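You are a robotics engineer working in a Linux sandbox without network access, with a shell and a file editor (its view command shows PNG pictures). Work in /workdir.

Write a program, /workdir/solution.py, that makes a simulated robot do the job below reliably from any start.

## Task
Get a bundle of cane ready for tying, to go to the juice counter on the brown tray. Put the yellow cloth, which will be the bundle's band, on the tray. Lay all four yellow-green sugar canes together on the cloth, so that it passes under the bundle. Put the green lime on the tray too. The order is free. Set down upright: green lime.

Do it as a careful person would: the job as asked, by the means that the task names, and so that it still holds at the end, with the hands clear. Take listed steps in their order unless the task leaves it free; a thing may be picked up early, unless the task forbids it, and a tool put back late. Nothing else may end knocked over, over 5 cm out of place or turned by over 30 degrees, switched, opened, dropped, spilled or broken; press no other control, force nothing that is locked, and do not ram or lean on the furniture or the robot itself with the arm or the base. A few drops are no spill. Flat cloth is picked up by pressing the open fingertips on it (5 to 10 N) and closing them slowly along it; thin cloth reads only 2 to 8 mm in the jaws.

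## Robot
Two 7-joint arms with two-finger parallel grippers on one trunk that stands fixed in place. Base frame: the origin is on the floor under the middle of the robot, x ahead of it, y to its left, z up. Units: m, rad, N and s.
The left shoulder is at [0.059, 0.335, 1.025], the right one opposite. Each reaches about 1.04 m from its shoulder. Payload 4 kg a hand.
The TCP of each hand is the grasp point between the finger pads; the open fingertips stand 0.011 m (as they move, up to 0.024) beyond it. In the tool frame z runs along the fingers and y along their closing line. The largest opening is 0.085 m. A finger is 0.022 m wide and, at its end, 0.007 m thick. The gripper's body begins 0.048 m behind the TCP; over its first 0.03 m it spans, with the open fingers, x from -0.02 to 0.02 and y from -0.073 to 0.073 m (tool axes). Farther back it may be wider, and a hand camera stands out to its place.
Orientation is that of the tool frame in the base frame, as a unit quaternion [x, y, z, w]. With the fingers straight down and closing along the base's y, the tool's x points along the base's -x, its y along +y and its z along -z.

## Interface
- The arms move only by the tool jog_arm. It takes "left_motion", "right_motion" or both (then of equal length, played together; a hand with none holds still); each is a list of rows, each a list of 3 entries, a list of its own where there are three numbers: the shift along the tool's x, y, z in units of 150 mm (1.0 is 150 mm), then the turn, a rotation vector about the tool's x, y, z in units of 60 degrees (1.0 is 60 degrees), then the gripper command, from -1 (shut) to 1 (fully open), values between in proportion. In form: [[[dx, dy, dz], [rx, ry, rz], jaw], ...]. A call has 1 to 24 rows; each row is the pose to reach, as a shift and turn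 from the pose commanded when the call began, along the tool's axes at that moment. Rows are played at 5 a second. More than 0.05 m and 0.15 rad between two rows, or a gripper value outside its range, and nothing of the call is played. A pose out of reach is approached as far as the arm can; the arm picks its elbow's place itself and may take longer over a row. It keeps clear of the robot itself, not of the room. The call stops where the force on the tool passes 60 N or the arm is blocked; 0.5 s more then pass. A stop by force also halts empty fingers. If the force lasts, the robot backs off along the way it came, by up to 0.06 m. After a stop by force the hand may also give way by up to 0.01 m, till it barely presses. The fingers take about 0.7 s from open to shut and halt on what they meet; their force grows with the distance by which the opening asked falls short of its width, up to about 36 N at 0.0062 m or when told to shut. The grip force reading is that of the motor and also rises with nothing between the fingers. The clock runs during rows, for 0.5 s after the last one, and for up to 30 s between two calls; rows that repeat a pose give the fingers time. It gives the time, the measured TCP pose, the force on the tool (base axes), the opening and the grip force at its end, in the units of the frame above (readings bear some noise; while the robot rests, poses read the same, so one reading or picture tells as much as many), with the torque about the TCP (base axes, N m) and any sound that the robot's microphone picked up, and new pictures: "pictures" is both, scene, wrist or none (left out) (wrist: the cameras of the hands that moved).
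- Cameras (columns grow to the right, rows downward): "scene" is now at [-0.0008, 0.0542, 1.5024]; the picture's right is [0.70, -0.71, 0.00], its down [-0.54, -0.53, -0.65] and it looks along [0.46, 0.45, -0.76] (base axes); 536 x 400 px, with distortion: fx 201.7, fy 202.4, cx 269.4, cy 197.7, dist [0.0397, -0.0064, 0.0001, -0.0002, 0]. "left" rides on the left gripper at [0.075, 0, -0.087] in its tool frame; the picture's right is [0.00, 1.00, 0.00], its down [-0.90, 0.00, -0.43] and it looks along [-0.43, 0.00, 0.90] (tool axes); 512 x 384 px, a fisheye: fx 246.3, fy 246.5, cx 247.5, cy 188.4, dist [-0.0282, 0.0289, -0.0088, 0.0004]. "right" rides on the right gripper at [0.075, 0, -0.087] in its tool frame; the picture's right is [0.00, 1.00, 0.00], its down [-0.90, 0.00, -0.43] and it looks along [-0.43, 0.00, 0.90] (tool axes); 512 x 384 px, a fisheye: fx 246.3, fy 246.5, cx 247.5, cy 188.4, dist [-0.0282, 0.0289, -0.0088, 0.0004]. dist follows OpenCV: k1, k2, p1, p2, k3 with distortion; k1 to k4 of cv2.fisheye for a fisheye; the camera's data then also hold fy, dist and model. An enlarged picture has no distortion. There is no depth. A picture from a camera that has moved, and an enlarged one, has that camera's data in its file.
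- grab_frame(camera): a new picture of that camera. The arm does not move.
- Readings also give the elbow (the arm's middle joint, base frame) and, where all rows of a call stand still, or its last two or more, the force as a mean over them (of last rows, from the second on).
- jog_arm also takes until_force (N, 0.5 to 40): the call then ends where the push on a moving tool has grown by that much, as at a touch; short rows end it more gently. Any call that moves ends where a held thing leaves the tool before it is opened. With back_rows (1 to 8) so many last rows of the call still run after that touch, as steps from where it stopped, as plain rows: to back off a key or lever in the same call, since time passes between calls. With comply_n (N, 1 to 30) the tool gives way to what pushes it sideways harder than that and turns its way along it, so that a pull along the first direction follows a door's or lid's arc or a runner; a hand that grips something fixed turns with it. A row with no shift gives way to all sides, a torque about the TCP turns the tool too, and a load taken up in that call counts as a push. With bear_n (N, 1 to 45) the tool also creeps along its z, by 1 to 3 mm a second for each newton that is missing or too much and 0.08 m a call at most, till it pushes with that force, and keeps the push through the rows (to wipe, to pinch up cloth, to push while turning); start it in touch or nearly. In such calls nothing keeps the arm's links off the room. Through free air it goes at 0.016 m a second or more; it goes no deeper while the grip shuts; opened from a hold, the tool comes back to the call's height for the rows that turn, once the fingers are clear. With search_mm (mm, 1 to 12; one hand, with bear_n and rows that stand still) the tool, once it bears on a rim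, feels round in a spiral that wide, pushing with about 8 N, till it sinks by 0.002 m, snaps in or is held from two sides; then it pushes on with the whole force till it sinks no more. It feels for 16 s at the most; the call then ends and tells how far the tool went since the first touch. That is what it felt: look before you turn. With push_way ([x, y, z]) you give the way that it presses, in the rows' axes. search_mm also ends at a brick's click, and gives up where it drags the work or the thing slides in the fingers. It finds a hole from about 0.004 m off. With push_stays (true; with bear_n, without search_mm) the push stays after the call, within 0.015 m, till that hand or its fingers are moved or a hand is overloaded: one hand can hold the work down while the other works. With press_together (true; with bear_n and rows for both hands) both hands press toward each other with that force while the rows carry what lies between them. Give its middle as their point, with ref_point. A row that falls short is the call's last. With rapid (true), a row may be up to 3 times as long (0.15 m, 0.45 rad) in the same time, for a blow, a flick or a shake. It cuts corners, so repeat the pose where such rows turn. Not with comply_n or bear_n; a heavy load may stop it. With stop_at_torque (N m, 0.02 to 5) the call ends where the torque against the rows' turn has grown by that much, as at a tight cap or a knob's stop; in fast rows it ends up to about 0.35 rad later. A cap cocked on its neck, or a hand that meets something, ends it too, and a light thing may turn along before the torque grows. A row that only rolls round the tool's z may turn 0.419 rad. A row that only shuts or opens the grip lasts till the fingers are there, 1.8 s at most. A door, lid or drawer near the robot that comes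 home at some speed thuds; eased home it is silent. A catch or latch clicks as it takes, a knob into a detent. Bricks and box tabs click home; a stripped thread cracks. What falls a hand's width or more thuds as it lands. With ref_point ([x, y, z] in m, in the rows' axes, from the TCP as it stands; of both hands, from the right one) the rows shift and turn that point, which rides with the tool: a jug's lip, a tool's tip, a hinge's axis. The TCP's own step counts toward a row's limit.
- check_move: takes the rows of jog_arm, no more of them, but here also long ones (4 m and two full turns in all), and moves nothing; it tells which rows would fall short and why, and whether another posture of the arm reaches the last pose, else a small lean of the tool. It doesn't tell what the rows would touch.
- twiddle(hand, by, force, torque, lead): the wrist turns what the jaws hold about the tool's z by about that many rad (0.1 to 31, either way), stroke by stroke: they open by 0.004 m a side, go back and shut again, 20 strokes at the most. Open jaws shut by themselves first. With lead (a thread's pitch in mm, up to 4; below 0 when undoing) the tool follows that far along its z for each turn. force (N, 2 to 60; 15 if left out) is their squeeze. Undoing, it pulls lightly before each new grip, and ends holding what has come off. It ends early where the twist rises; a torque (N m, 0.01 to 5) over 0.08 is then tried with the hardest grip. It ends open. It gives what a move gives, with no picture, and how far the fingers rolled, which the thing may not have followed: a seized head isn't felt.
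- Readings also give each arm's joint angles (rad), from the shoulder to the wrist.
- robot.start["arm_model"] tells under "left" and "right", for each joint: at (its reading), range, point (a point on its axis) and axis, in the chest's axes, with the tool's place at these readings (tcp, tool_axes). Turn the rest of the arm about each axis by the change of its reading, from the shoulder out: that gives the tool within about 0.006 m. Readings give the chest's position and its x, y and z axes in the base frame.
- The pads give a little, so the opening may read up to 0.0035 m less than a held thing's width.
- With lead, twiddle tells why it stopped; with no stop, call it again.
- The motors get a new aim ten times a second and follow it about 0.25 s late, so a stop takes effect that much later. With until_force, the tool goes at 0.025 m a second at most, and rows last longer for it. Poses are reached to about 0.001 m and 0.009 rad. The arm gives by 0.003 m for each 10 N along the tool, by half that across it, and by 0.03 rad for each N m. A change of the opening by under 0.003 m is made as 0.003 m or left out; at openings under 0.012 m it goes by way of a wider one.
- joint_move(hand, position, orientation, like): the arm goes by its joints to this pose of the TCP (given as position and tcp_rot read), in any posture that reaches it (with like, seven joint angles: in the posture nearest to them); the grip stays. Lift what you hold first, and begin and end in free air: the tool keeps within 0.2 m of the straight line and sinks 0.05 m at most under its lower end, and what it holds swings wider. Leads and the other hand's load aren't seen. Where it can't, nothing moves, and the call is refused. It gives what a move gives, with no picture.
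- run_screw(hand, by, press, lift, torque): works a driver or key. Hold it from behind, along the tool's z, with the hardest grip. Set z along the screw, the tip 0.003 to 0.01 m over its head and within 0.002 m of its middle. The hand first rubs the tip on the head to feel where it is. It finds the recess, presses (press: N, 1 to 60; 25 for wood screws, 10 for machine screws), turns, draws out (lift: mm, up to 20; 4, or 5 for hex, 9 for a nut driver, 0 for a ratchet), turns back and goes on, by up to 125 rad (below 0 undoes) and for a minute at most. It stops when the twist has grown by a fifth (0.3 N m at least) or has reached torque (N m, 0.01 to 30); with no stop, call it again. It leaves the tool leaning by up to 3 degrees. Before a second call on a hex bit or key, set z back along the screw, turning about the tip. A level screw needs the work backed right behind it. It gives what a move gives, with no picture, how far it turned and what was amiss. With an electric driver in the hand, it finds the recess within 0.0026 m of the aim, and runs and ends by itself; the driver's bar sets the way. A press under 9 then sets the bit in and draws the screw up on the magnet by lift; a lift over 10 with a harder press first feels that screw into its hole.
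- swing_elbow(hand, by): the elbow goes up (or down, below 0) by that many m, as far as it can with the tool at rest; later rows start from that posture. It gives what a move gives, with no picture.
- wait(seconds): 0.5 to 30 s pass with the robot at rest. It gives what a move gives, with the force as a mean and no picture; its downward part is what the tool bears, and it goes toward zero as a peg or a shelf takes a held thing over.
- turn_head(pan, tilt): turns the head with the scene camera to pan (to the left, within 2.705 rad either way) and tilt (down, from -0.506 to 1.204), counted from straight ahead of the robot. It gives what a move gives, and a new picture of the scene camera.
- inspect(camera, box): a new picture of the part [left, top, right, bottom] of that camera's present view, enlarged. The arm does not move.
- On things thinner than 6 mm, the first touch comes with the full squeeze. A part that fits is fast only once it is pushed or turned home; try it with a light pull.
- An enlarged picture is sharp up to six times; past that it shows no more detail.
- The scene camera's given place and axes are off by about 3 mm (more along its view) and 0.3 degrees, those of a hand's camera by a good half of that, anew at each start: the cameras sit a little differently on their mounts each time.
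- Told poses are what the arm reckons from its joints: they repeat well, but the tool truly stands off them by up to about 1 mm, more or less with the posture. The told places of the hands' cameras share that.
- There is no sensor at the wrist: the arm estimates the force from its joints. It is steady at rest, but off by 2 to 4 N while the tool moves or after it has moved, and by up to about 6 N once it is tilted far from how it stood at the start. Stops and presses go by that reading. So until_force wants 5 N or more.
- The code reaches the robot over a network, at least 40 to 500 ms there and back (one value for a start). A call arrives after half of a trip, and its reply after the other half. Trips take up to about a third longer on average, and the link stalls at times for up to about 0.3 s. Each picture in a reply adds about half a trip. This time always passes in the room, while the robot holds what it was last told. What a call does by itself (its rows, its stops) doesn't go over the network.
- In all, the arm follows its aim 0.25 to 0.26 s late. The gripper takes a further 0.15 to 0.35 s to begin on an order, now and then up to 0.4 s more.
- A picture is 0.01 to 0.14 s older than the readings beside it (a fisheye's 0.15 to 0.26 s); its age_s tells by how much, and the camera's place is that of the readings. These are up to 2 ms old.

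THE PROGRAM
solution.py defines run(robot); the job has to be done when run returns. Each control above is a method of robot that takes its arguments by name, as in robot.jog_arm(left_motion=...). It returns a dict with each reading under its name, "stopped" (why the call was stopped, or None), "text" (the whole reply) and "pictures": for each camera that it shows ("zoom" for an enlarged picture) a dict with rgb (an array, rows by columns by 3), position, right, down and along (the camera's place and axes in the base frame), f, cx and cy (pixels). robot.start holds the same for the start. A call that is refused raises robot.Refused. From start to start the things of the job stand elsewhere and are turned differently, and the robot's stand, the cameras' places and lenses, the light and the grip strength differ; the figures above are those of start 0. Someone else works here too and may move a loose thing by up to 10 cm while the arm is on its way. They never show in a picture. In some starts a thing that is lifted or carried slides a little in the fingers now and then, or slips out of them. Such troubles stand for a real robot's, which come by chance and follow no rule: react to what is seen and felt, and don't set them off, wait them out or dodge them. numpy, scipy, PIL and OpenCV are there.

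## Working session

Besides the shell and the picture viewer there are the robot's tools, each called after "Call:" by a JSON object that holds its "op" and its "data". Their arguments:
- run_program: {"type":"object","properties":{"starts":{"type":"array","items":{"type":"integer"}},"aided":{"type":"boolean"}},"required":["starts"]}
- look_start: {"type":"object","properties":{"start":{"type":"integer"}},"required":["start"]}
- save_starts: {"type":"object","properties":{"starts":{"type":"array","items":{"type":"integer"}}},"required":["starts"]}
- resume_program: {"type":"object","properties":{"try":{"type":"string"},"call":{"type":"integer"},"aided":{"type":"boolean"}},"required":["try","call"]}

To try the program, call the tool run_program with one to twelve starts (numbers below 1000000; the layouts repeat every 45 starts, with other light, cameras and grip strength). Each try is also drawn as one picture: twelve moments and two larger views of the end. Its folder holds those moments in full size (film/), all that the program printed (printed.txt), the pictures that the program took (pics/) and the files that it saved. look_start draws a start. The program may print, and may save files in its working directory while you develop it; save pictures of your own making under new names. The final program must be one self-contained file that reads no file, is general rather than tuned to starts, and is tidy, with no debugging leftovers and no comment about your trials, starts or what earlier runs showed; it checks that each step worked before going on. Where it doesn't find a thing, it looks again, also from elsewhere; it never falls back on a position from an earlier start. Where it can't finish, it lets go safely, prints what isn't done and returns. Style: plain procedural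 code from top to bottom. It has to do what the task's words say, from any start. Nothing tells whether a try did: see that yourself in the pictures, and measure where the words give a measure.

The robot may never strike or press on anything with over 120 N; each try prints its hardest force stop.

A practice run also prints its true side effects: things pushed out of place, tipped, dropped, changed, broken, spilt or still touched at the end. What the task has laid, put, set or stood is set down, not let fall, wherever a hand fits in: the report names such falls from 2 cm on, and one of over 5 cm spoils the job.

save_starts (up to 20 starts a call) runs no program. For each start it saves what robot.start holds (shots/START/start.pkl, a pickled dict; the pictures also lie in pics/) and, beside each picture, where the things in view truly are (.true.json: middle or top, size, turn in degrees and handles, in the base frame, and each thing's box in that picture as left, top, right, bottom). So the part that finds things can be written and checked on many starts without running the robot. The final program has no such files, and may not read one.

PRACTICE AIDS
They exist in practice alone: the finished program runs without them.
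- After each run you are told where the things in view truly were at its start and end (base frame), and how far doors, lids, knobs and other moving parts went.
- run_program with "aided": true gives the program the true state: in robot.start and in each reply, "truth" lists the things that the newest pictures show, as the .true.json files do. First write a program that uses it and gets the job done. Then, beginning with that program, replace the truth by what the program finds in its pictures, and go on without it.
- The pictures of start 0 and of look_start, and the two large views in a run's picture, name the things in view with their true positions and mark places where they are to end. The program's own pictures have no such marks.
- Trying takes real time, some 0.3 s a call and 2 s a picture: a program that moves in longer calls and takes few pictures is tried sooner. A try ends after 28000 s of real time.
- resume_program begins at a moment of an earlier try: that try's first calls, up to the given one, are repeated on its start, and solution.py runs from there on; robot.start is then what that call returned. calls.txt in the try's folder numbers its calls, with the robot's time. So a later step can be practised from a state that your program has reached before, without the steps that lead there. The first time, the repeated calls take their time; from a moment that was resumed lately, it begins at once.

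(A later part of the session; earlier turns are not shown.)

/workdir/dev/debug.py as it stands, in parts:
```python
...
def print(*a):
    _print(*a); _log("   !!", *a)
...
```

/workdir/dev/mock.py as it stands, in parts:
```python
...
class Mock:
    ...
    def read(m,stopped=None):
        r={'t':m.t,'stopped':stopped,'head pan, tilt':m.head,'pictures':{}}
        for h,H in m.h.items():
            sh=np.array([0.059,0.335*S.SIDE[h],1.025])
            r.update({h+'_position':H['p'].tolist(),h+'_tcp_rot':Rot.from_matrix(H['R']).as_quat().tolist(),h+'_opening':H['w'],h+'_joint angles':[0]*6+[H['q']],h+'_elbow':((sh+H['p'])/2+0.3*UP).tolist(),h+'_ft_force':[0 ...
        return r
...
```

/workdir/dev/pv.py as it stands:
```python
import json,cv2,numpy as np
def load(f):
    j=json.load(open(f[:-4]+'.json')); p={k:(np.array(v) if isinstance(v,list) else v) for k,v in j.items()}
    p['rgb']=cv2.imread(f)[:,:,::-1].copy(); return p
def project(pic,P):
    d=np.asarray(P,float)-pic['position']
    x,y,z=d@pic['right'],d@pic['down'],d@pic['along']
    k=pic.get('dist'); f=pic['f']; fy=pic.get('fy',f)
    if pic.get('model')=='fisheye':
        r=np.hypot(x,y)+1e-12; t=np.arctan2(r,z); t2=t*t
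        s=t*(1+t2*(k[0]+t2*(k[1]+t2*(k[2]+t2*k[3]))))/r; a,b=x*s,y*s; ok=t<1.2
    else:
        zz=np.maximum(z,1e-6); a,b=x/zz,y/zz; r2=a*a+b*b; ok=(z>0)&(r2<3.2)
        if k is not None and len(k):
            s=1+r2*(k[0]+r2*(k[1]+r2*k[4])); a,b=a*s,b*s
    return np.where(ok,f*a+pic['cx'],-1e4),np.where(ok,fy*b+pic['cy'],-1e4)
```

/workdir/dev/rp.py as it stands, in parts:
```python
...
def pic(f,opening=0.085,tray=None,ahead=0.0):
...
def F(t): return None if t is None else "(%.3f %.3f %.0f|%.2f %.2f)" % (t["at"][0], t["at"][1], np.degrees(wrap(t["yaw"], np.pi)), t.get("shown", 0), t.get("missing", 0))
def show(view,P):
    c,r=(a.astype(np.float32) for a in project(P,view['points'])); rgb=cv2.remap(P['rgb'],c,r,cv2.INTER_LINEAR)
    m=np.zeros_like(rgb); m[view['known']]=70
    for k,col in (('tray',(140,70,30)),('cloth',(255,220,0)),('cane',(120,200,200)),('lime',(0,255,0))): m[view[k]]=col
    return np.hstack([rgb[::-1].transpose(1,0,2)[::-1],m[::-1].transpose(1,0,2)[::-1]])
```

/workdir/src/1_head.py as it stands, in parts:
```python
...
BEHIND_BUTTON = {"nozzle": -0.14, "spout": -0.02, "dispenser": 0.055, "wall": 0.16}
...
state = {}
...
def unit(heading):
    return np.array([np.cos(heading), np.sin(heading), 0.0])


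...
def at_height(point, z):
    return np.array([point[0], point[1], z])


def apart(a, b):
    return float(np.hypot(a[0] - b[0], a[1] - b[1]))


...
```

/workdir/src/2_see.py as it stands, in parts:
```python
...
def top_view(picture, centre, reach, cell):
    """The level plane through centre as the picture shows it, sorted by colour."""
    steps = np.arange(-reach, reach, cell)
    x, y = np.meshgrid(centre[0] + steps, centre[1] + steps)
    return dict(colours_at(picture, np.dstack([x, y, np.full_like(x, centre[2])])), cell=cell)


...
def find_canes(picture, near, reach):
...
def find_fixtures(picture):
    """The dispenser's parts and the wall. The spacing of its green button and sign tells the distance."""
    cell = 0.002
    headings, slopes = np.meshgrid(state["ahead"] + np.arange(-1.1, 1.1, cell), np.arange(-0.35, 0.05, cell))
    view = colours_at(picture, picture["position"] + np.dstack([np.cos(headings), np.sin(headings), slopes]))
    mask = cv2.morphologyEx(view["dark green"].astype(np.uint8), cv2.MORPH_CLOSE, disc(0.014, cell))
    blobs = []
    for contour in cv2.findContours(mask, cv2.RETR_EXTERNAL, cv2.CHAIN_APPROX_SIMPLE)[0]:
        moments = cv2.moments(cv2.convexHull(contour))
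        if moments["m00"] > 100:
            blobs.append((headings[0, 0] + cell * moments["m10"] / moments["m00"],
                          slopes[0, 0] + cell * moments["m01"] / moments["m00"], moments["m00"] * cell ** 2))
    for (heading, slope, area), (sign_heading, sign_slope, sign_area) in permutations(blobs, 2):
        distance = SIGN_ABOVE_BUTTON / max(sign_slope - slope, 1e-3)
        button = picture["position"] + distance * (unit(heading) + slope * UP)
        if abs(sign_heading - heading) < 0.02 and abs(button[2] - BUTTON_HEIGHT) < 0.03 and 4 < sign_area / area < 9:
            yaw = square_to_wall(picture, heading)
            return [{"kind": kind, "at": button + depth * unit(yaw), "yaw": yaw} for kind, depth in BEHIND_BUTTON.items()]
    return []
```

```bash
cd /workdir; cat src/1_head.py | wc -l; sed -n 1,330p src/3_job.py
```

```text
348
# ---------------------------------------------------------------- keeping track of the things

def look(robot, hand, waypoint):
    move(robot, {hand: way_to(hand, waypoint)}, pictures="wrist")
    return latest_picture(hand)


def note_tray(tray):
    """Keep the tray, the hand that works at it, and the axis of it along which the canes are to lie."""
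    if state["placer"] is None:
        state["placer"] = min(SIDE, key=lambda hand: apart(tray["at"], state["shoulder"][hand]))
        state["axis"] = radial(state["placer"], tray["at"])
        state["lime end"] = 1 if apart(tray["at"], state["shoulder"][state["placer"]]) < 0.7 else -1
    state["tray"] = tray
    state["axis"] += wrap(tray["yaw"] - state["axis"], np.pi / 2)


def note_canes(found, looked_at):
    """Put the canes found in place of the remembered ones, at the places where looked_at is true."""
    found = [cane for cane in found if looked_at(cane["at"])]
    state["canes"] = found + [cane for cane in state["canes"] if not looked_at(cane["at"])
                              and all(apart(cane["at"], new["at"]) > 0.025 for new in found)]
    return found


def note_unknown(picture):
    """Take from a wide view the things whose places are not known."""
    near, reach = 0.72 * unit(state["ahead"]), 0.55
    tray = None if state["tray"] else find_tray(picture, near, reach)
    if tray and tray["shown"] > 0.4:
        note_tray(tray)
    cloth = None if state["cloth"] else find_cloth(picture, near, reach)
    if cloth and cloth["area"] > 0.25:
        state["cloth"] = cloth
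    state["lime"] = state["lime"] or find_lime(picture, near, reach)
    state["bottle"] = state["bottle"] or find_bottle(picture, near, reach)
    for cane in find_canes(picture, near, reach):
        if not on_tray(cane["at"]) and all(apart(cane["at"], known["at"]) > 0.03 for known in state["canes"]):
            state["canes"].append(cane)


def search(robot, kind):
    """Look over the counter from one place after another until a thing of that kind is found."""
    canes_known = len(state["canes"])
    for camera, turn in (("scene", 0), ("left", 0.4), ("right", -0.4), ("scene", 0.5), ("scene", -0.5),
                         ("left", 0), ("right", 0)):
        move(robot, {hand: way_to(hand, standby(hand)) for hand in SIDE})
        if camera == "scene":
            state["reading"] = robot.turn_head(pan=state["ahead"] + turn, tilt=0.6)
            picture = latest_picture(camera)
            state["fixtures"] = state["fixtures"] or find_fixtures(picture)
        else:
            target = at_height(0.72 * unit(state["ahead"] + turn), COUNTER)
            picture = look(robot, camera, looking_at(camera, target, radial(camera, target), 0.6, 0.42))
        note_unknown(picture)
        if len(state["canes"]) > canes_known if kind == "cane" else state[kind]:
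            return
    raise Trouble(f"the search for the {kind} found nothing")


def look_at_tray(robot):
    """Clear the hands, with one of them over the tray, and note what lies on it."""
    for _ in range(4):
        if state["tray"] is None:
            search(robot, "tray")
        hand, expected = state["placer"], state["tray"]["at"]
        target = tray_point(-0.04, -0.035 * tray_is_crosswise() + (0, 0.03, -0.03)[state["troubles"] % 3], COUNTER)
        paths = {hand: way_to(hand, looking_at(hand, target, state["axis"], 0.44, 0.34))}
        if np.linalg.norm(pose(OTHER[hand])[0] - standby(OTHER[hand])[0]) > 0.02:
            paths[OTHER[hand]] = way_to(OTHER[hand], standby(OTHER[hand]))
        move(robot, paths, pictures="wrist")
        picture = latest_picture(hand)
        tray = state["tray"] = find_tray(picture, expected, 0.15)
        if tray:
            note_tray(tray)
            if apart(tray["at"], expected) < 0.04:
                break
    else:
        raise Trouble("the tray is not where it seemed to be")
    cloth, lime = find_cloth(picture, tray["at"], 0.2), find_lime(picture, tray["at"], 0.22)
    for kind, found in (("cloth", cloth), ("lime", lime)):
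        if found and on_tray(found["at"], -0.04 if kind == "lime" else -0.2):
            state[kind] = found
        elif state[kind] and on_tray(state[kind]["at"]):
            state[kind] = None
    note_canes(find_canes(picture, tray["at"], 0.2), lambda point: on_tray(point, -0.03))


def forget(thing):
    state["canes"] = [cane for cane in state["canes"] if cane is not thing]
    if state["lime"] is thing:
        state["lime"] = None


def found_again(picture, thing):
    """The thing as a close picture shows it. Someone may have moved it, or it may have rolled."""
    near = thing["at"]
    if thing["kind"] == "cane":
        canes = note_canes(find_canes(picture, near, 0.13), lambda point: apart(point, near) < 0.13)
        canes = [cane for cane in canes if apart(cane["at"], near) < 0.02 or not is_laid(cane)]
        found = min(canes, key=lambda cane: apart(cane["at"], near), default=None)
    elif thing["kind"] == "lime":
        found = state["lime"] = find_lime(picture, near, 0.15)
    else:
        found = state["cloth"] = find_cloth(picture, near, 0.15)
    if found is None:
        raise Trouble(f"the {thing['kind']} is not where it was")
    return found


# ---------------------------------------------------------------- the places on the tray

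def tray_axes():
    """Unit vectors along the laid canes, and across them away from the side that they come from."""
    return unit(state["axis"]), SIDE[state["placer"]] * unit(state["axis"] + np.pi / 2)


def tray_point(along, across, z):
    ahead, aside = tray_axes()
    return at_height(state["tray"]["at"] + along * ahead + across * aside, z)


def tray_offsets(point):
    return tuple((point - state["tray"]["at"]) @ axis for axis in tray_axes())


def tray_is_crosswise():
    """Whether the canes lie along the tray's short side, which they only just fit."""
    return abs(wrap(state["tray"]["yaw"] - state["axis"], np.pi)) > np.pi / 4


def cloth_goal():
    along, across = (0, -0.06) if tray_is_crosswise() else (-0.04, 0)
    return tray_point(along * state["lime end"], across, TRAY_FLOOR + CLOTH_THICKNESS)


def lime_goal():
    along, across = (0.04, 0.125) if tray_is_crosswise() else (0.143, 0.075)
    return {"kind": "lime", "at": tray_point(along * state["lime end"], across, TRAY_FLOOR + LIME_RADIUS), "yaw": 0.0}


def band():
    """Middle and half width of the cloth where the canes' middles are to lie; None if it is not there."""
    cloth = state["cloth"]
    if cloth is None or not on_tray(cloth["middle"], 0.06):
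        return None
    line = cloth_goal() + np.arange(-0.2, 0.25, 0.002)[:, None] * tray_axes()[1]
    outline = cloth["outline"].astype(np.float32)
    chord = [point for point in line if cv2.pointPolygonTest(outline, (point[0], point[1]), False) > 0]
    return ((chord[0] + chord[-1]) / 2, apart(chord[0], chord[-1]) / 2) if len(chord) > 70 else None


def band_offsets(thing):
    """How far a thing lies from the band's middle, along and across the canes."""
    offset = thing["at"] - band()[0]
    return tuple(offset @ axis for axis in tray_axes())


def is_laid(cane):
    """Whether a cane lies straight across the cloth, inside the rim. A few corrections have to do."""
    if band() is None:
        return False
    along, across = band_offsets(cane)
    skew = abs(wrap(cane["yaw"] - state["axis"], np.pi))
    play = (0.009 if tray_is_crosswise() else 0.015) if state["corrections"] < 4 else 0.04
    return abs(across) < band()[1] - 0.012 and abs(along) < play and skew < 0.15


def free_slot(cane):
    """The farthest place on the band with room for this cane and the fingers; None if there is none."""
    middle, half_width = band()
    others = [other for other in state["canes"] if other is not cane]
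    for across in np.arange(min(1.5 * SLOT_PITCH, half_width - 0.016), 0.016 - min(half_width, 0.1), -0.002):
        slot = {"kind": "cane", "at": middle + across * tray_axes()[1] + CANE_RADIUS * UP, "yaw": state["axis"]}
        if all(box_distance(slot["at"], other) > SLOT_PITCH - CANE_RADIUS - 0.002 and gap(slot, other) > 0.004
               for other in others):
            return slot
    return None


def cloth_is_done():
    """Whether the cloth lies square in its place, or as near to that as sliding it gets, or under a cane."""
    cloth = state["cloth"]
    if band() is None:
        return False
    inside = all(on_tray(point) for point in cloth["outline"])
    square = abs(wrap(cloth["yaw"] - state["axis"], np.pi / 2)) < 0.2 and apart(cloth["at"], cloth_goal()) < 0.025
    return (inside and (square or state["slides"] >= 3)) or any(is_laid(cane) for cane in state["canes"])


def lime_is_done():
    """Whether the lime lies on the tray's floor and leaves room for the bundle."""
    lime = state["lime"]
    if lime is None or not on_tray(lime["at"], RIM_WIDTH + 0.008):
        return False
    along, across = band_offsets(lime) if band() else (1, 1)
    return abs(across) > 0.13 or abs(along) > 0.168


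def canes_are_done():
    across = [band_offsets(cane)[1] for cane in state["canes"] if is_laid(cane)]
    return len(across) >= CANES and np.ptp(across) < (CANES - 1) * 2 * CANE_RADIUS + 0.01


# ---------------------------------------------------------------- the cloth

def press_on(robot, hand, point, rotation, opening, leeway=0.023):
    """Set the fingertips lightly on the surface at the point, or on what lies up to leeway above it."""
    waypoint = tips_at(point, rotation, opening)
    move(robot, {hand: way_to(hand, raised(waypoint, 0.045)) + [raised(waypoint, 0.035)]})
    if feel_to(robot, hand, raised(waypoint, -0.012), 0.017) > 0.012 + leeway:
        raise Trouble("something is under the fingertips")


def slide(robot, hand, start, end, heading, turn, opening):
    """Press the fingertips on what lies at start and take it along to end, turning it on the way."""
    tilt = max(least_tilt(hand, start, heading - turn / 2), least_tilt(hand, end, heading + turn / 2))
    if tilt > MOST_TILT:
        raise Trouble("that is out of reach")
    press_on(robot, hand, start, tool_frame(heading - turn / 2, tilt), opening)
    path = [tips_at(start + share * (end - start), tool_frame(heading + (share - 0.5) * turn, tilt), opening)
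            for share in np.linspace(0, 1, 13)]
    height = pose(hand)[0][2] - path[0][0][2]
    move(robot, {hand: [raised(waypoint, height) for waypoint in path[1:]]}, bear_n=5)


def leading_corner(cloth, end):
    """The cloth's corner on the side toward the tray, at its far end (1) or its near end (-1)."""
    ahead, aside = tray_axes()
    return at_height(cloth["outline"][np.argmax(cloth["outline"] @ (aside + end * ahead)[:2])], cloth["at"][2])


def entry_offsets(cloth):
    """Where the cloth is to cross the tray's rim, as offsets from the tray's middle."""
    along, across = HALF_SIZE["tray"][::-1] if tray_is_crosswise() else HALF_SIZE["tray"]
    play = max(0, along - RIM_WIDTH - HALF_SIZE["cloth"][0] - 0.025)
    return np.clip(tray_offsets(cloth["at"])[0], -play, play), -across


def lift_corner(robot, cloth, end):
    """Pinch a leading corner of the cloth and draw it over the tray's rim."""
    hand, heading = state["placer"], state["axis"]
    along, rim = entry_offsets(cloth)
    goal = tray_point(along + end * 0.07, rim + RIM_WIDTH + ENTRY_DEPTH[end], TRAY_RIM)
    corner = leading_corner(cloth, end)
    inward = PINCH_INSET * unit(heading_of(cloth["middle"] - corner))
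    tilt = max(least_tilt(hand, point + 0.02 * UP, heading) for point in (corner + inward, goal))
    if tilt > MOST_TILT:
        raise Trouble("the cloth is out of reach")
    rotation = tool_frame(heading, tilt)
    picture = look(robot, hand, tips_at(corner + inward - 0.09 * rotation[:, 2], rotation, FULL_OPENING))
    before, corner = corner, leading_corner(found_again(picture, cloth), end)
    if apart(corner, before) > 0.02:
        raise Trouble("the cloth has been moved")
    start = at_height(corner + inward, COUNTER + CLOTH_THICKNESS)
    start -= max(0, tray_offsets(start)[1] - rim + 0.027) * tray_axes()[1]
    press_on(robot, hand, start, rotation, 0.02)
    state["taken"] = hand, pose(hand)
    move(robot, {hand: [(*pose(hand), opening) for opening in (0.012, 0.006, 0.0)]}, bear_n=7)
    if not holds(hand):
        raise Trouble("the pinch caught no cloth")
    state["line_ups"] = 0
    path = [at_height(point, COUNTER + PINCH_LIFT) for point in (start, start + 0.75 * (goal - start))] + [goal]
    move(robot, {hand: [tips_at(point, rotation, 0) for point in path]}, step=0.015)
    set_jaws(robot, hand, 0.035)
    state["taken"] = None


def place_cloth(robot):
    """One step toward the cloth lying flat and square on the tray.

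    A hem dragged squarely against the rim folds under, so the cloth goes in aslant, far corner first.
    """
    if state["cloth"] is None:
        search(robot, "cloth")
        return
    hand, cloth = state["placer"], state["cloth"]
    if not on_tray(cloth["middle"], RIM_WIDTH):
        target = cloth["middle"] - 0.03 * unit(state["axis"])
        cloth = found_again(look(robot, hand, looking_at(hand, target, state["axis"], 0.44, 0.3)), cloth)
    turn = wrap(state["axis"] - cloth["yaw"], np.pi / 2)
    slant = wrap(turn + SIDE[hand] * ENTRY_SKEW, np.pi / 2)
    along, rim = entry_offsets(cloth)
    ready = tray_point(along, rim - 0.015 - HALF_SIZE["cloth"][0] * (np.cos(ENTRY_SKEW) + np.sin(ENTRY_SKEW)),
                       COUNTER + CLOTH_THICKNESS)
    corners = {end: leading_corner(cloth, end) for end in (1, -1)}
    depths = {end: tray_offsets(corners[end])[1] - rim for end in corners}
    if on_tray(cloth["middle"], RIM_WIDTH + 0.06):
        state["slides"] += 1
        slide(robot, hand, cloth["at"], cloth_goal(), radial(hand, cloth["at"]), turn, FULL_OPENING)
    elif depths[1] < RIM_WIDTH + 0.025:
        if (apart(cloth["at"], ready) > 0.025 or abs(slant) > 0.15) and state["line_ups"] < 2:
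            state["line_ups"] += 1
            slide(robot, hand, cloth["at"], ready, radial(hand, cloth["at"]), slant, FULL_OPENING)
        else:
            lift_corner(robot, cloth, 1)
    elif depths[-1] < 0.004:
        lift_corner(robot, cloth, -1)
    else:
        hem = tray_offsets(0.4 * corners[1] + 0.6 * corners[-1])
        start = tray_point(hem[0], max(hem[1] - 0.025, rim + RIM_WIDTH + 0.015), cloth_goal()[2])
        end = cloth_goal() + (HALF_SIZE["cloth"][0] - hem[1] + tray_offsets(start)[1]) * tray_axes()[1]
        slide(robot, hand, start, end, state["axis"], 0.0, 0.0)


# ---------------------------------------------------------------- carrying a cane or the lime

def heading_for(hand, thing):
    heading = radial(hand, thing["at"])
    return heading + wrap(thing["yaw"] - heading, np.pi) if thing["kind"] == "cane" else heading


def tilt_for(hand, thing):
    return least_tilt(hand, thing["at"], heading_for(hand, thing), GRIP_TILT)


def gripping(thing, heading, tilt, opening):
    """Waypoint with the pads at the thing's middle and the fingertips just clear of what it rests on."""
    radius, rotation = HALF_SIZE[thing["kind"]][1], tool_frame(heading, tilt)
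    stretch = 0.07 * max(0, tilt - MOST_TILT)  # a flat hand holds higher up and nearer the tips
    depth = min(0.018 - stretch, (radius - 0.003 - HALF_FINGER * np.sin(tilt)) / np.cos(tilt))
    return thing["at"] + stretch * UP + (depth - fingertip_reach(2 * radius)) * rotation[:, 2], rotation, opening


def neighbours(thing):
    others = state["canes"] + [state["lime"], state["bottle"], state["tray"]]
    return [other for other in others if other and other is not thing]


def finger_room(cane, shift=0):
```

```bash
cd /workdir; cat dev/build.sh; cat dev/debug.py; cat dev/faults.py; cat dev/last.sh; cat dev/rp.py; ls runs | tail -20
```

```text
#!/bin/bash
cd /workdir; cat src/1_head.py src/2_see.py src/3_job.py > solution.py
[ -n "$1" ] && cat "$@" >> solution.py
python3 -m pyflakes solution.py 2>/dev/null; wc -l solution.py


# ---- development logger
import os as _os, re as _re
_run = run; _seen = []
def _f(t):
    return None if t is None else "(%.3f %.3f %.0f|%.2f %.2f)" % (t["at"][0], t["at"][1], np.degrees(wrap(t["yaw"], np.pi)), t.get("shown", 0), t.get("missing", 0))
def _log(*a):
    with open("log.txt", "a") as f: f.write(" ".join(map(str, a)) + "\n")
class _Spy:
    def __init__(s, robot): s.r = robot; s.start = robot.start; s.Refused = robot.Refused; s.n = 0
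    def __getattr__(s, name):
        def call(**kw):
            import inspect
            r = getattr(s.r, name)(**kw); s.n += 1
            who = "<".join(f.function for f in inspect.stack(0)[1:4] if f.function != "move")
            hs = [h for h in SIDE if h + "_motion" in kw or kw.get("hand") == h]
            _log(s.n, r.get("t"), who, *["%s p=%s w=%.4f F=%s q=%s" % (h[0], np.round(r[h + "_position"], 3).tolist(), r[h + "_opening"], r[h + "_ft_force"], np.round(r[h + "_joint angles"], 1).tolist()) for h in hs], (r.get("stopped") or "")[11:100].replace("the force on the tool changed by as much as was asked; the commanded", "TOUCH"), *[l for l in r.get("text", "").splitlines() if "sound" in l.lower() or "thud" in l.lower()])
            if r.get("pictures") and r.get("truth"):
                new = []
                for t in r["truth"]:
                    k = {"yellow wiping cloth": "C", "sugar cane": "K", "green lime": "L", "tray1": "T", "spray bottle": "B"}.get(t["name"])
                    if k:
                        c = t.get("centre", t.get("top"))
                        v = np.array([*c, t.get("yaw", 0) / 1000, t.get("tilt", 0) / 1000, t.get("lies_open", 0) / 10])
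                        if not any(kk == k and np.abs(v - vv).max() < 0.003 for kk, vv in _seen):
                            _seen.append((k, v)); new.append("%s%s y%s t%s %s" % (k, c, t.get("yaw"), t.get("tilt"), t.get("lies_open", "")))
                if new: _log("   @", *new)
            return r
        return call
def _wrap(name, after):
    f = globals()[name]
    def g(*a, **k):
        r = f(*a, **k); _log("   #", name, after(a, r)); return r
    globals()[name] = g
def _all(a, r):
    c = state["cloth"]
    return "T %s C %s area %s L %s K %s band %s B %s" % (_f(state["tray"]), _f(c), c and round(c["area"], 2), _f(state["lime"]), " ".join(_f(k) for k in state["canes"]), state["tray"] and band() and np.round([*band()[0][:2], band()[1]], 3), _f(state["bottle"]))
_wrap("look_at_tray", _all); _wrap("note_unknown", _all)
_wrap("leading_corner", lambda a, r: "%d depth %.3f" % (a[1], tray_offsets(r)[1] - entry_offsets(a[0])[1]))
_wrap("found_again", lambda a, r: _f(r))
_wrap("find_fixtures", lambda a, r: r and _f(r[0]))
_wrap("plan_carry", lambda a, r: "hand" in r and "%s h=%.2f t=%.2f s=%.1f room=%.3f %s" % (r["hand"], r["heading"], r["tilt"], r["slope"], r["room"], _f(r["end"])))
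_print = print
def print(*a):
    _print(*a); _log("   !!", *a)
def _before():
    pass
def run(robot):
    _log(_os.getcwd())
    _before()
    _run(_Spy(robot))

# ---- development: injected drops
_FAULTS = {
 99: {("cane", True, 1): 0.5, ("cane", True, 4): 0.72},
 102: {("lime", True, 1): 0.3, ("cane", False, 1): 0.5, ("cane", True, 3): 0.6},
 108: {("cane", True, 2): 0.4, ("cane", True, 5): 0.62, ("lime", True, 1): 0.55},
 113: {("cloth", True, 1): 0.45, ("lime", True, 1): 0.8, ("cane", True, 3): 0.85},
 114: {("cloth", True, 1): 0.2, ("cane", True, 4): 0.55, ("cane", True, 1): 0.65},
 94: {("cloth", True, 1): 0.65, ("cane", True, 2): 0.5, ("cane", True, 5): 0.7},
}
_count, _armed = {}, [None]
def _arm(kind, to_tray):
    key = (kind, bool(to_tray)); _count[key] = _count.get(key, 0) + 1
    start = int(_re.search(r"start(\d+)", _os.getcwd()).group(1))
    _armed[0] = _FAULTS.get(start, {}).get((*key, _count[key]))
_carry0, _rows0, _lift0 = carry, rows_along, lift_corner
def carry(robot, hand, thing, tilt, end):
    _arm(thing["kind"], on_tray(end["at"])); return _carry0(robot, hand, thing, tilt, end)
def lift_corner(robot, cloth, end):
    _arm("cloth", True); return _lift0(robot, cloth, end)
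def rows_along(hand, path, step):
    rows = _rows0(hand, path, step)
    if _armed[0] is not None and step in (0.03, 0.015):
        k = max(1, int(_armed[0] * len(rows)) - 1); _armed[0] = None
        _log("   !! INJECTED DROP at", np.round(rows[min(k + 2, len(rows) - 1)][0], 3))
        wide = opening_of(hand) + 0.016
        rows = [(p, r, wide if k <= i < k + 4 else o) for i, (p, r, o) in enumerate(rows + rows[-1:] * 8)]
    return rows
#!/bin/bash
# montage of the last hand picture of each try of a run
cd /workdir; F=""
for d in runs/$1_start*; do F="$F $(ls $d/pics/*_left.png | tail -1)"; done
python3 dev/mont.py /tmp/m.png ${2:-2} ${3:-1.3} $F
"""replay helper: load solution and a hand picture of a run with the needed state"""
import sys,json,pickle; sys.path.insert(0,'/workdir/dev')
import pv
exec(open('/workdir/src/1_head.py').read()+open('/workdir/src/2_see.py').read()+open('/workdir/src/3_job.py').read())
def pic(f,opening=0.085,tray=None,ahead=0.0):
    p=pv.load(f); hand=f.split('_')[-1][:-4]
    if hand!='scene':
        Rc=np.column_stack([p['right'],p['down'],p['along']])
        T=np.column_stack([[0,1,0],[-0.9029,0,-0.43],[-0.43,0,0.9029]])
        R=Rc@T.T; u,_,vt=np.linalg.svd(R); R=u@vt
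        pos=p['position']-R@CAMERA_AT
        rd={hand+'_position':pos,hand+'_tcp_rot':Rotation.from_matrix(R).as_quat(),hand+'_opening':opening}
    else: rd={}
    rd['pictures']={hand:p}
    state.update(reading=rd,cast={},tray=tray,ahead=ahead,fixtures=[])
    return latest_picture(hand)
def F(t): return None if t is None else "(%.3f %.3f %.0f|%.2f %.2f)" % (t["at"][0], t["at"][1], np.degrees(wrap(t["yaw"], np.pi)), t.get("shown", 0), t.get("missing", 0))
def show(view,P):
    c,r=(a.astype(np.float32) for a in project(P,view['points'])); rgb=cv2.remap(P['rgb'],c,r,cv2.INTER_LINEAR)
    m=np.zeros_like(rgb); m[view['known']]=70
    for k,col in (('tray',(140,70,30)),('cloth',(255,220,0)),('cane',(120,200,200)),('lime',(0,255,0))): m[view[k]]=col
    return np.hstack([rgb[::-1].transpose(1,0,2)[::-1],m[::-1].transpose(1,0,2)[::-1]])
020_start62
020_start63
020_start64
020_start66
020_start67
020_start68
020_start69
020_start70
020_start72
020_start74
021_start102
021_start108
021_start113
021_start114
021_start94
021_start99
022_start113
022_start114
022_start94
022_start99
```

```bash
cd /workdir; grep -nE '#|!!|@' runs/022_start94/log.txt | tail -50 | cut -c1-330
```

```text
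171:   # look_at_tray T (0.632 0.345 1|0.50 0.00) C (0.608 0.338 10|0.69 0.01) area 0.71 L (0.780 0.419 -0|1.00 0.00) K (0.587 0.356 1|0.98 0.02) (0.586 0.402 -1|0.95 0.05) (0.749 -0.351 -1|0.53 0.02) band [0.592 0.335 0.113] B (1.015 0.049 0|0.00 0.00)
172:   # plan_carry right h=-0.01 t=0.30 s=1.5 room=0.135 (0.671 -0.003 1|0.00 0.00)
174:   # found_again (0.750 -0.352 -0|0.95 0.05)
175:   # plan_carry right h=-0.01 t=0.30 s=1.5 room=0.135 (0.671 -0.004 1|0.00 0.00)
177:   # found_again (0.750 -0.351 -0|0.85 0.04)
185:   @ K[0.672, -0.003, 0.914] y-88.0 t90 
186:   # look_at_tray T (0.633 0.345 1|0.50 0.00) C (0.608 0.339 10|0.69 0.01) area 0.72 L (0.781 0.419 0|0.99 0.01) K (0.587 0.356 1|0.98 0.02) (0.587 0.402 -1|0.94 0.06) (0.671 -0.004 1|0.85 0.04) band [0.593 0.336 0.114] B (1.015 0.049 0|0.00 0.00)
187:   # plan_carry left h=0.02 t=0.30 s=1.5 room=0.209 (0.593 0.315 1|0.00 0.00)
189:   # found_again (0.676 -0.005 1|0.98 0.02)
190:   # plan_carry left h=0.02 t=0.30 s=1.5 room=0.205 (0.593 0.315 1|0.00 0.00)
192:   # found_again (0.680 -0.005 1|0.89 0.00)
200:   @ K[0.584, 0.36, 0.919] y-89.0 t90  K[0.587, 0.315, 0.919] y-89.0 t90 
201:   # look_at_tray T (0.632 0.345 1|0.48 0.00) C (0.608 0.339 10|0.55 0.01) area 0.57 L (0.781 0.419 -0|0.99 0.01) K (0.590 0.311 1|0.96 0.04) (0.587 0.358 1|0.98 0.02) (0.587 0.401 -1|0.95 0.05) band [0.592 0.336 0.114] B (1.015 0.049 0|0.00 0.00)
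204:   # note_unknown T (0.632 0.345 1|0.48 0.00) C (0.608 0.339 10|0.55 0.01) area 0.57 L (0.781 0.419 -0|0.99 0.01) K (0.590 0.311 1|0.96 0.04) (0.587 0.358 1|0.98 0.02) (0.587 0.401 -1|0.95 0.05) (0.643 0.167 0|1.00 0.00) band [0.592 0.336 0.114] B (1.015 0.049 0|0.00 0.00)
206:   # look_at_tray T (0.632 0.345 1|0.48 0.00) C (0.607 0.339 10|0.56 0.01) area 0.58 L (0.781 0.420 -1|1.00 0.00) K (0.590 0.312 1|0.96 0.04) (0.587 0.401 -2|0.95 0.05) (0.587 0.358 1|0.98 0.02) band [0.592 0.337 0.114] B (1.015 0.049 0|0.00 0.00)
209:   # note_unknown T (0.632 0.345 1|0.48 0.00) C (0.607 0.339 10|0.56 0.01) area 0.58 L (0.781 0.420 -1|1.00 0.00) K (0.590 0.312 1|0.96 0.04) (0.587 0.401 -2|0.95 0.05) (0.587 0.358 1|0.98 0.02) (0.643 0.167 0|1.00 0.00) band [0.592 0.337 0.114] B (1.015 0.049 0|0.00 0.00)
211:   # look_at_tray T (0.631 0.345 2|0.48 0.00) C (0.608 0.339 10|0.56 0.01) area 0.58 L (0.781 0.420 1|0.99 0.01) K (0.587 0.358 1|0.98 0.02) (0.587 0.401 -1|0.95 0.05) (0.590 0.312 1|0.96 0.04) band [0.592 0.336 0.113] B (1.015 0.049 0|0.00 0.00)
214:   # note_unknown T (0.631 0.345 2|0.48 0.00) C (0.608 0.339 10|0.56 0.01) area 0.58 L (0.781 0.420 1|0.99 0.01) K (0.587 0.358 1|0.98 0.02) (0.587 0.401 -1|0.95 0.05) (0.590 0.312 1|0.96 0.04) (0.643 0.168 0|1.00 0.00) band [0.592 0.336 0.113] B (1.015 0.049 0|0.00 0.00)
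216:   # look_at_tray T (0.632 0.345 1|0.48 0.00) C (0.607 0.338 10|0.55 0.01) area 0.57 L (0.781 0.420 -0|1.00 0.00) K (0.590 0.312 1|0.96 0.04) (0.587 0.359 1|0.99 0.01) (0.587 0.402 -1|0.95 0.05) band [0.592 0.336 0.114] B (1.015 0.049 0|0.00 0.00)
219:   # note_unknown T (0.632 0.345 1|0.48 0.00) C (0.607 0.338 10|0.55 0.01) area 0.57 L (0.781 0.420 -0|1.00 0.00) K (0.590 0.312 1|0.96 0.04) (0.587 0.359 1|0.99 0.01) (0.587 0.402 -1|0.95 0.05) (0.644 0.167 0|1.00 0.00) band [0.592 0.336 0.114] B (1.015 0.049 0|0.00 0.00)
221:   # look_at_tray T (0.632 0.345 1|0.48 0.00) C (0.607 0.338 10|0.55 0.01) area 0.58 L (0.781 0.420 -1|1.00 0.00) K (0.587 0.358 1|0.99 0.01) (0.590 0.311 1|0.97 0.03) (0.587 0.402 -1|0.97 0.03) band [0.592 0.336 0.113] B (1.015 0.049 0|0.00 0.00)
224:   # note_unknown T (0.632 0.345 1|0.48 0.00) C (0.607 0.338 10|0.55 0.01) area 0.58 L (0.781 0.420 -1|1.00 0.00) K (0.587 0.358 1|0.99 0.01) (0.590 0.311 1|0.97 0.03) (0.587 0.402 -1|0.97 0.03) (0.643 0.167 0|1.00 0.00) band [0.592 0.336 0.113] B (1.015 0.049 0|0.00 0.00)
226:   # look_at_tray T (0.631 0.345 1|0.48 0.00) C (0.607 0.338 10|0.55 0.01) area 0.57 L (0.781 0.419 0|1.00 0.00) K (0.590 0.311 1|0.96 0.04) (0.587 0.358 1|0.99 0.01) (0.587 0.401 -1|0.96 0.04) band [0.592 0.336 0.114] B (1.015 0.049 0|0.00 0.00)
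229:   # note_unknown T (0.631 0.345 1|0.48 0.00) C (0.607 0.338 10|0.55 0.01) area 0.57 L (0.781 0.419 0|1.00 0.00) K (0.590 0.311 1|0.96 0.04) (0.587 0.358 1|0.99 0.01) (0.587 0.401 -1|0.96 0.04) (0.643 0.168 0|1.00 0.00) band [0.592 0.336 0.114] B (1.015 0.049 0|0.00 0.00)
231:   # look_at_tray T (0.632 0.345 1|0.48 0.00) C (0.607 0.339 10|0.55 0.01) area 0.57 L (0.781 0.420 -0|1.00 0.00) K (0.590 0.312 1|0.97 0.03) (0.587 0.359 1|0.99 0.01) (0.587 0.402 -1|0.95 0.05) band [0.592 0.336 0.114] B (1.015 0.049 0|0.00 0.00)
234:   # note_unknown T (0.632 0.345 1|0.48 0.00) C (0.607 0.339 10|0.55 0.01) area 0.57 L (0.781 0.420 -0|1.00 0.00) K (0.590 0.312 1|0.97 0.03) (0.587 0.359 1|0.99 0.01) (0.587 0.402 -1|0.95 0.05) (0.643 0.167 0|1.00 0.00) band [0.592 0.336 0.114] B (1.015 0.049 0|0.00 0.00)
236:   # look_at_tray T (0.633 0.344 1|0.48 0.00) C (0.607 0.338 10|0.54 0.01) area 0.57 L (0.781 0.419 -0|0.99 0.01) K (0.587 0.358 1|0.99 0.01) (0.587 0.401 -1|0.95 0.05) (0.590 0.311 1|0.97 0.03) band [0.593 0.336 0.114] B (1.015 0.049 0|0.00 0.00)
239:   # note_unknown T (0.633 0.344 1|0.48 0.00) C (0.607 0.338 10|0.54 0.01) area 0.57 L (0.781 0.419 -0|0.99 0.01) K (0.587 0.358 1|0.99 0.01) (0.587 0.401 -1|0.95 0.05) (0.590 0.311 1|0.97 0.03) (0.643 0.167 0|1.00 0.00) band [0.593 0.336 0.114] B (1.015 0.049 0|0.00 0.00)
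241:   # look_at_tray T (0.632 0.345 1|0.48 0.00) C (0.608 0.338 10|0.55 0.01) area 0.57 L (0.781 0.419 -0|1.00 0.00) K (0.587 0.358 1|0.99 0.01) (0.590 0.311 1|0.97 0.03) (0.587 0.401 -1|0.96 0.04) band [0.593 0.335 0.113] B (1.015 0.049 0|0.00 0.00)
244:   # note_unknown T (0.632 0.345 1|0.48 0.00) C (0.608 0.338 10|0.55 0.01) area 0.57 L (0.781 0.419 -0|1.00 0.00) K (0.587 0.358 1|0.99 0.01) (0.590 0.311 1|0.97 0.03) (0.587 0.401 -1|0.96 0.04) (0.643 0.167 0|1.00 0.00) band [0.593 0.335 0.113] B (1.015 0.049 0|0.00 0.00)
246:   # look_at_tray T (0.631 0.345 1|0.48 0.00) C (0.607 0.338 10|0.55 0.01) area 0.57 L (0.780 0.419 -0|1.00 0.00) K (0.590 0.311 1|0.97 0.03) (0.587 0.358 1|0.99 0.01) (0.587 0.401 -1|0.96 0.04) band [0.591 0.336 0.114] B (1.015 0.049 0|0.00 0.00)
249:   # note_unknown T (0.631 0.345 1|0.48 0.00) C (0.607 0.338 10|0.55 0.01) area 0.57 L (0.780 0.419 -0|1.00 0.00) K (0.590 0.311 1|0.97 0.03) (0.587 0.358 1|0.99 0.01) (0.587 0.401 -1|0.96 0.04) (0.644 0.167 0|1.00 0.00) band [0.591 0.336 0.114] B (1.015 0.049 0|0.00 0.00)
251:   # look_at_tray T (0.632 0.345 1|0.48 0.00) C (0.608 0.339 10|0.55 0.01) area 0.58 L (0.781 0.420 -1|1.00 0.00) K (0.587 0.359 1|0.99 0.01) (0.590 0.312 1|0.96 0.04) (0.587 0.402 -1|0.96 0.04) band [0.592 0.335 0.113] B (1.015 0.049 0|0.00 0.00)
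254:   # note_unknown T (0.632 0.345 1|0.48 0.00) C (0.608 0.339 10|0.55 0.01) area 0.58 L (0.781 0.420 -1|1.00 0.00) K (0.587 0.359 1|0.99 0.01) (0.590 0.312 1|0.96 0.04) (0.587 0.402 -1|0.96 0.04) (0.644 0.168 0|1.00 0.00) band [0.592 0.335 0.113] B (1.015 0.049 0|0.00 0.00)
256:   # look_at_tray T (0.632 0.345 1|0.48 0.00) C (0.608 0.339 10|0.55 0.01) area 0.57 L (0.781 0.420 0|0.99 0.01) K (0.587 0.358 1|0.99 0.01) (0.590 0.312 1|0.97 0.03) (0.587 0.401 -1|0.95 0.05) band [0.593 0.336 0.114] B (1.015 0.049 0|0.00 0.00)
259:   # note_unknown T (0.632 0.345 1|0.48 0.00) C (0.608 0.339 10|0.55 0.01) area 0.57 L (0.781 0.420 0|0.99 0.01) K (0.587 0.358 1|0.99 0.01) (0.590 0.312 1|0.97 0.03) (0.587 0.401 -1|0.95 0.05) (0.644 0.167 0|1.00 0.00) band [0.593 0.336 0.114] B (1.015 0.049 0|0.00 0.00)
261:   # look_at_tray T (0.632 0.344 1|0.48 0.00) C (0.607 0.338 10|0.55 0.01) area 0.57 L (0.781 0.419 0|1.00 0.00) K (0.590 0.311 1|0.97 0.03) (0.587 0.358 1|0.99 0.01) (0.587 0.401 -1|0.95 0.05) band [0.592 0.336 0.114] B (1.015 0.049 0|0.00 0.00)
264:   # note_unknown T (0.632 0.344 1|0.48 0.00) C (0.607 0.338 10|0.55 0.01) area 0.57 L (0.781 0.419 0|1.00 0.00) K (0.590 0.311 1|0.97 0.03) (0.587 0.358 1|0.99 0.01) (0.587 0.401 -1|0.95 0.05) (0.643 0.168 0|1.00 0.00) band [0.592 0.336 0.114] B (1.015 0.049 0|0.00 0.00)
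266:   # look_at_tray T (0.633 0.345 1|0.48 0.00) C (0.607 0.339 10|0.55 0.01) area 0.58 L (0.781 0.420 0|1.00 0.00) K (0.591 0.312 1|0.97 0.03) (0.587 0.359 1|0.99 0.01) (0.587 0.402 -1|0.95 0.05) band [0.593 0.336 0.114] B (1.015 0.049 0|0.00 0.00)
269:   # note_unknown T (0.633 0.345 1|0.48 0.00) C (0.607 0.339 10|0.55 0.01) area 0.58 L (0.781 0.420 0|1.00 0.00) K (0.591 0.312 1|0.97 0.03) (0.587 0.359 1|0.99 0.01) (0.587 0.402 -1|0.95 0.05) (0.644 0.167 0|1.00 0.00) band [0.593 0.336 0.114] B (1.015 0.049 0|0.00 0.00)
271:   # look_at_tray T (0.632 0.345 1|0.48 0.00) C (0.608 0.338 10|0.55 0.01) area 0.57 L (0.781 0.419 -0|1.00 0.00) K (0.587 0.358 1|0.99 0.01) (0.590 0.311 1|0.97 0.03) (0.587 0.401 -1|0.97 0.03) band [0.592 0.335 0.113] B (1.015 0.049 0|0.00 0.00)
274:   # note_unknown T (0.632 0.345 1|0.48 0.00) C (0.608 0.338 10|0.55 0.01) area 0.57 L (0.781 0.419 -0|1.00 0.00) K (0.587 0.358 1|0.99 0.01) (0.590 0.311 1|0.97 0.03) (0.587 0.401 -1|0.97 0.03) (0.643 0.168 0|1.00 0.00) band [0.592 0.335 0.113] B (1.015 0.049 0|0.00 0.00)
276:   # look_at_tray T (0.632 0.345 1|0.48 0.00) C (0.608 0.339 10|0.56 0.01) area 0.58 L (0.781 0.420 0|1.00 0.00) K (0.590 0.312 1|0.96 0.04) (0.588 0.401 -2|0.95 0.05) (0.587 0.358 1|0.99 0.01) band [0.592 0.337 0.114] B (1.015 0.049 0|0.00 0.00)
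279:   # note_unknown T (0.632 0.345 1|0.48 0.00) C (0.608 0.339 10|0.56 0.01) area 0.58 L (0.781 0.420 0|1.00 0.00) K (0.590 0.312 1|0.96 0.04) (0.588 0.401 -2|0.95 0.05) (0.587 0.358 1|0.99 0.01) (0.644 0.167 0|1.00 0.00) band [0.592 0.337 0.114] B (1.015 0.049 0|0.00 0.00)
281:   # look_at_tray T (0.633 0.345 1|0.48 0.00) C (0.608 0.338 10|0.55 0.01) area 0.57 L (0.781 0.419 0|0.99 0.01) K (0.590 0.311 1|0.97 0.03) (0.587 0.358 1|0.99 0.01) (0.587 0.401 -1|0.96 0.04) band [0.593 0.336 0.114] B (1.015 0.049 0|0.00 0.00)
284:   # note_unknown T (0.633 0.345 1|0.48 0.00) C (0.608 0.338 10|0.55 0.01) area 0.57 L (0.781 0.419 0|0.99 0.01) K (0.590 0.311 1|0.97 0.03) (0.587 0.358 1|0.99 0.01) (0.587 0.401 -1|0.96 0.04) (0.643 0.167 0|1.00 0.00) band [0.593 0.336 0.114] B (1.015 0.049 0|0.00 0.00)
286:   # look_at_tray T (0.632 0.345 1|0.48 0.00) C (0.607 0.339 10|0.55 0.01) area 0.57 L (0.781 0.420 0|1.00 0.00) K (0.590 0.312 1|0.97 0.03) (0.587 0.359 1|0.98 0.02) (0.587 0.402 -1|0.95 0.05) band [0.592 0.336 0.114] B (1.015 0.049 0|0.00 0.00)
289:   # note_unknown T (0.632 0.345 1|0.48 0.00) C (0.607 0.339 10|0.55 0.01) area 0.57 L (0.781 0.420 0|1.00 0.00) K (0.590 0.312 1|0.97 0.03) (0.587 0.359 1|0.98 0.02) (0.587 0.402 -1|0.95 0.05) (0.643 0.167 0|1.00 0.00) band [0.592 0.336 0.114] B (1.015 0.049 0|0.00 0.00)
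291:   # look_at_tray T (0.632 0.345 1|0.48 0.00) C (0.607 0.339 10|0.55 0.01) area 0.57 L (0.781 0.420 -1|1.00 0.00) K (0.590 0.312 1|0.97 0.03) (0.587 0.359 1|1.00 0.00) (0.587 0.402 -1|0.95 0.05) band [0.592 0.336 0.114] B (1.015 0.049 0|0.00 0.00)
293:   !! not done: the canes together on the cloth
```

```bash
cd /workdir; ls runs/022_start94/pics | tail -8; cat > /tmp/t.py <<'E'
import glob
exec(open('/workdir/dev/rp.py').read())
f=sorted(glob.glob('runs/022_start94/pics/*_left.png'))[-1]
tray={'kind':'tray','at':np.array([0.632,0.345,0.916]),'yaw':0.017}
P=pic(f,tray=tray)
print([F(c) for c in find_canes(P,tray['at'],0.2)])
v=top_view(P,at_height(tray['at'],0.9185),0.36,0.002)
im=show(v,P)
top=cv2.resize(P['rgb'],(720,540))
cv2.imwrite('/tmp/v.png',np.vstack([top,im[:,:720]])[...,::-1])
E
python3 /tmp/t.py
```

```text
195_scene.json
195_scene.png
196_left.json
196_left.png
198_scene.json
198_scene.png
199_left.json
199_left.png
['(0.646 0.151 0|0.99 0.01)', '(0.587 0.359 1|0.99 0.01)', '(0.590 0.312 0|0.98 0.02)', '(0.587 0.402 -1|0.95 0.05)']
```

View /tmp/v.png

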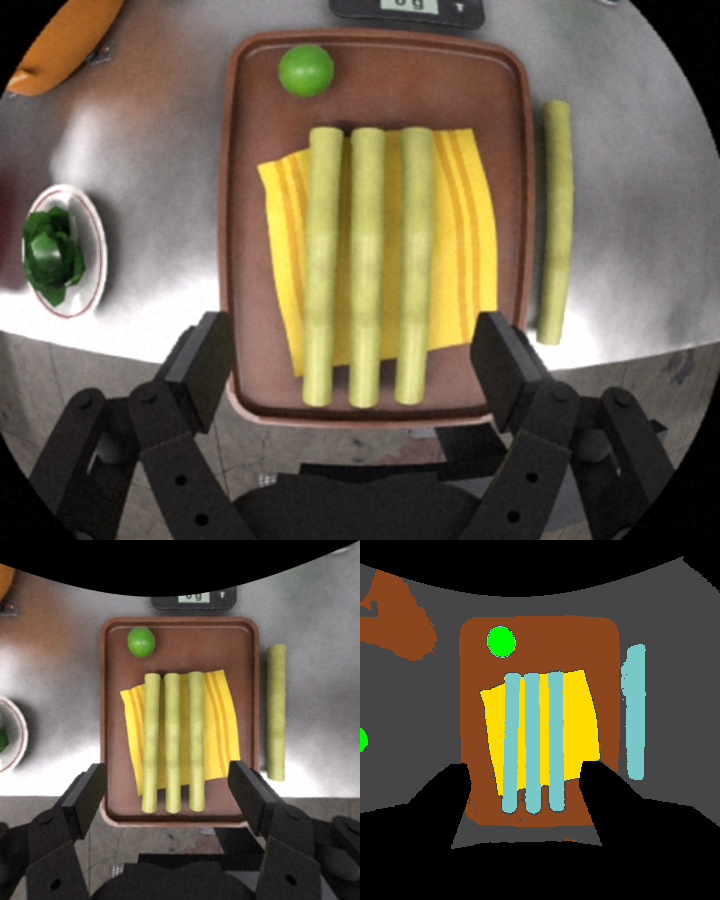

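```bash
cd /workdir; python3 - <<'E'
p='src/3_job.py'; s=open(p).read()
old='''    found = [cane for cane in found if looked_at(cane["at"])]
    state["canes"] = found + [cane for cane in state["canes"] if not looked_at(cane["at"])
                              and all(apart(cane["at"], new["at"]) > 0.025 for new in found)]
    return found
'''
new='''    def among(cane, canes):
        return any(apart(cane["at"], other["at"]) < 0.025 for other in canes)

    expected = [cane for cane in state["canes"] if looked_at(cane["at"])]
    found = [cane for cane in found if looked_at(cane["at"]) or among(cane, expected)]
    state["canes"] = found + [cane for cane in state["canes"] if not looked_at(cane["at"]) and not among(cane, found)]
    return found
'''
assert old in s; s=s.replace(old,new); open(p,'w').write(s)
p='src/2_see.py'; s=open(p).read()
old='''            return [{"kind": kind, "at": button + depth * unit(yaw), "yaw": yaw} for kind, depth in BEHIND_BUTTON.items()]
'''
new='''            return [{"kind": kind, "at": button + depth * unit(yaw), "yaw": yaw}
                    for kind, depth in BEHIND_BUTTON.items()]
'''
assert old in s; s=s.replace(old,new); open(p,'w').write(s)
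E
sh dev/build.sh dev/debug.py dev/faults.py; awk 'length>120{print FILENAME": "FNR}' src/*.py
```

```text
1346 solution.py
```

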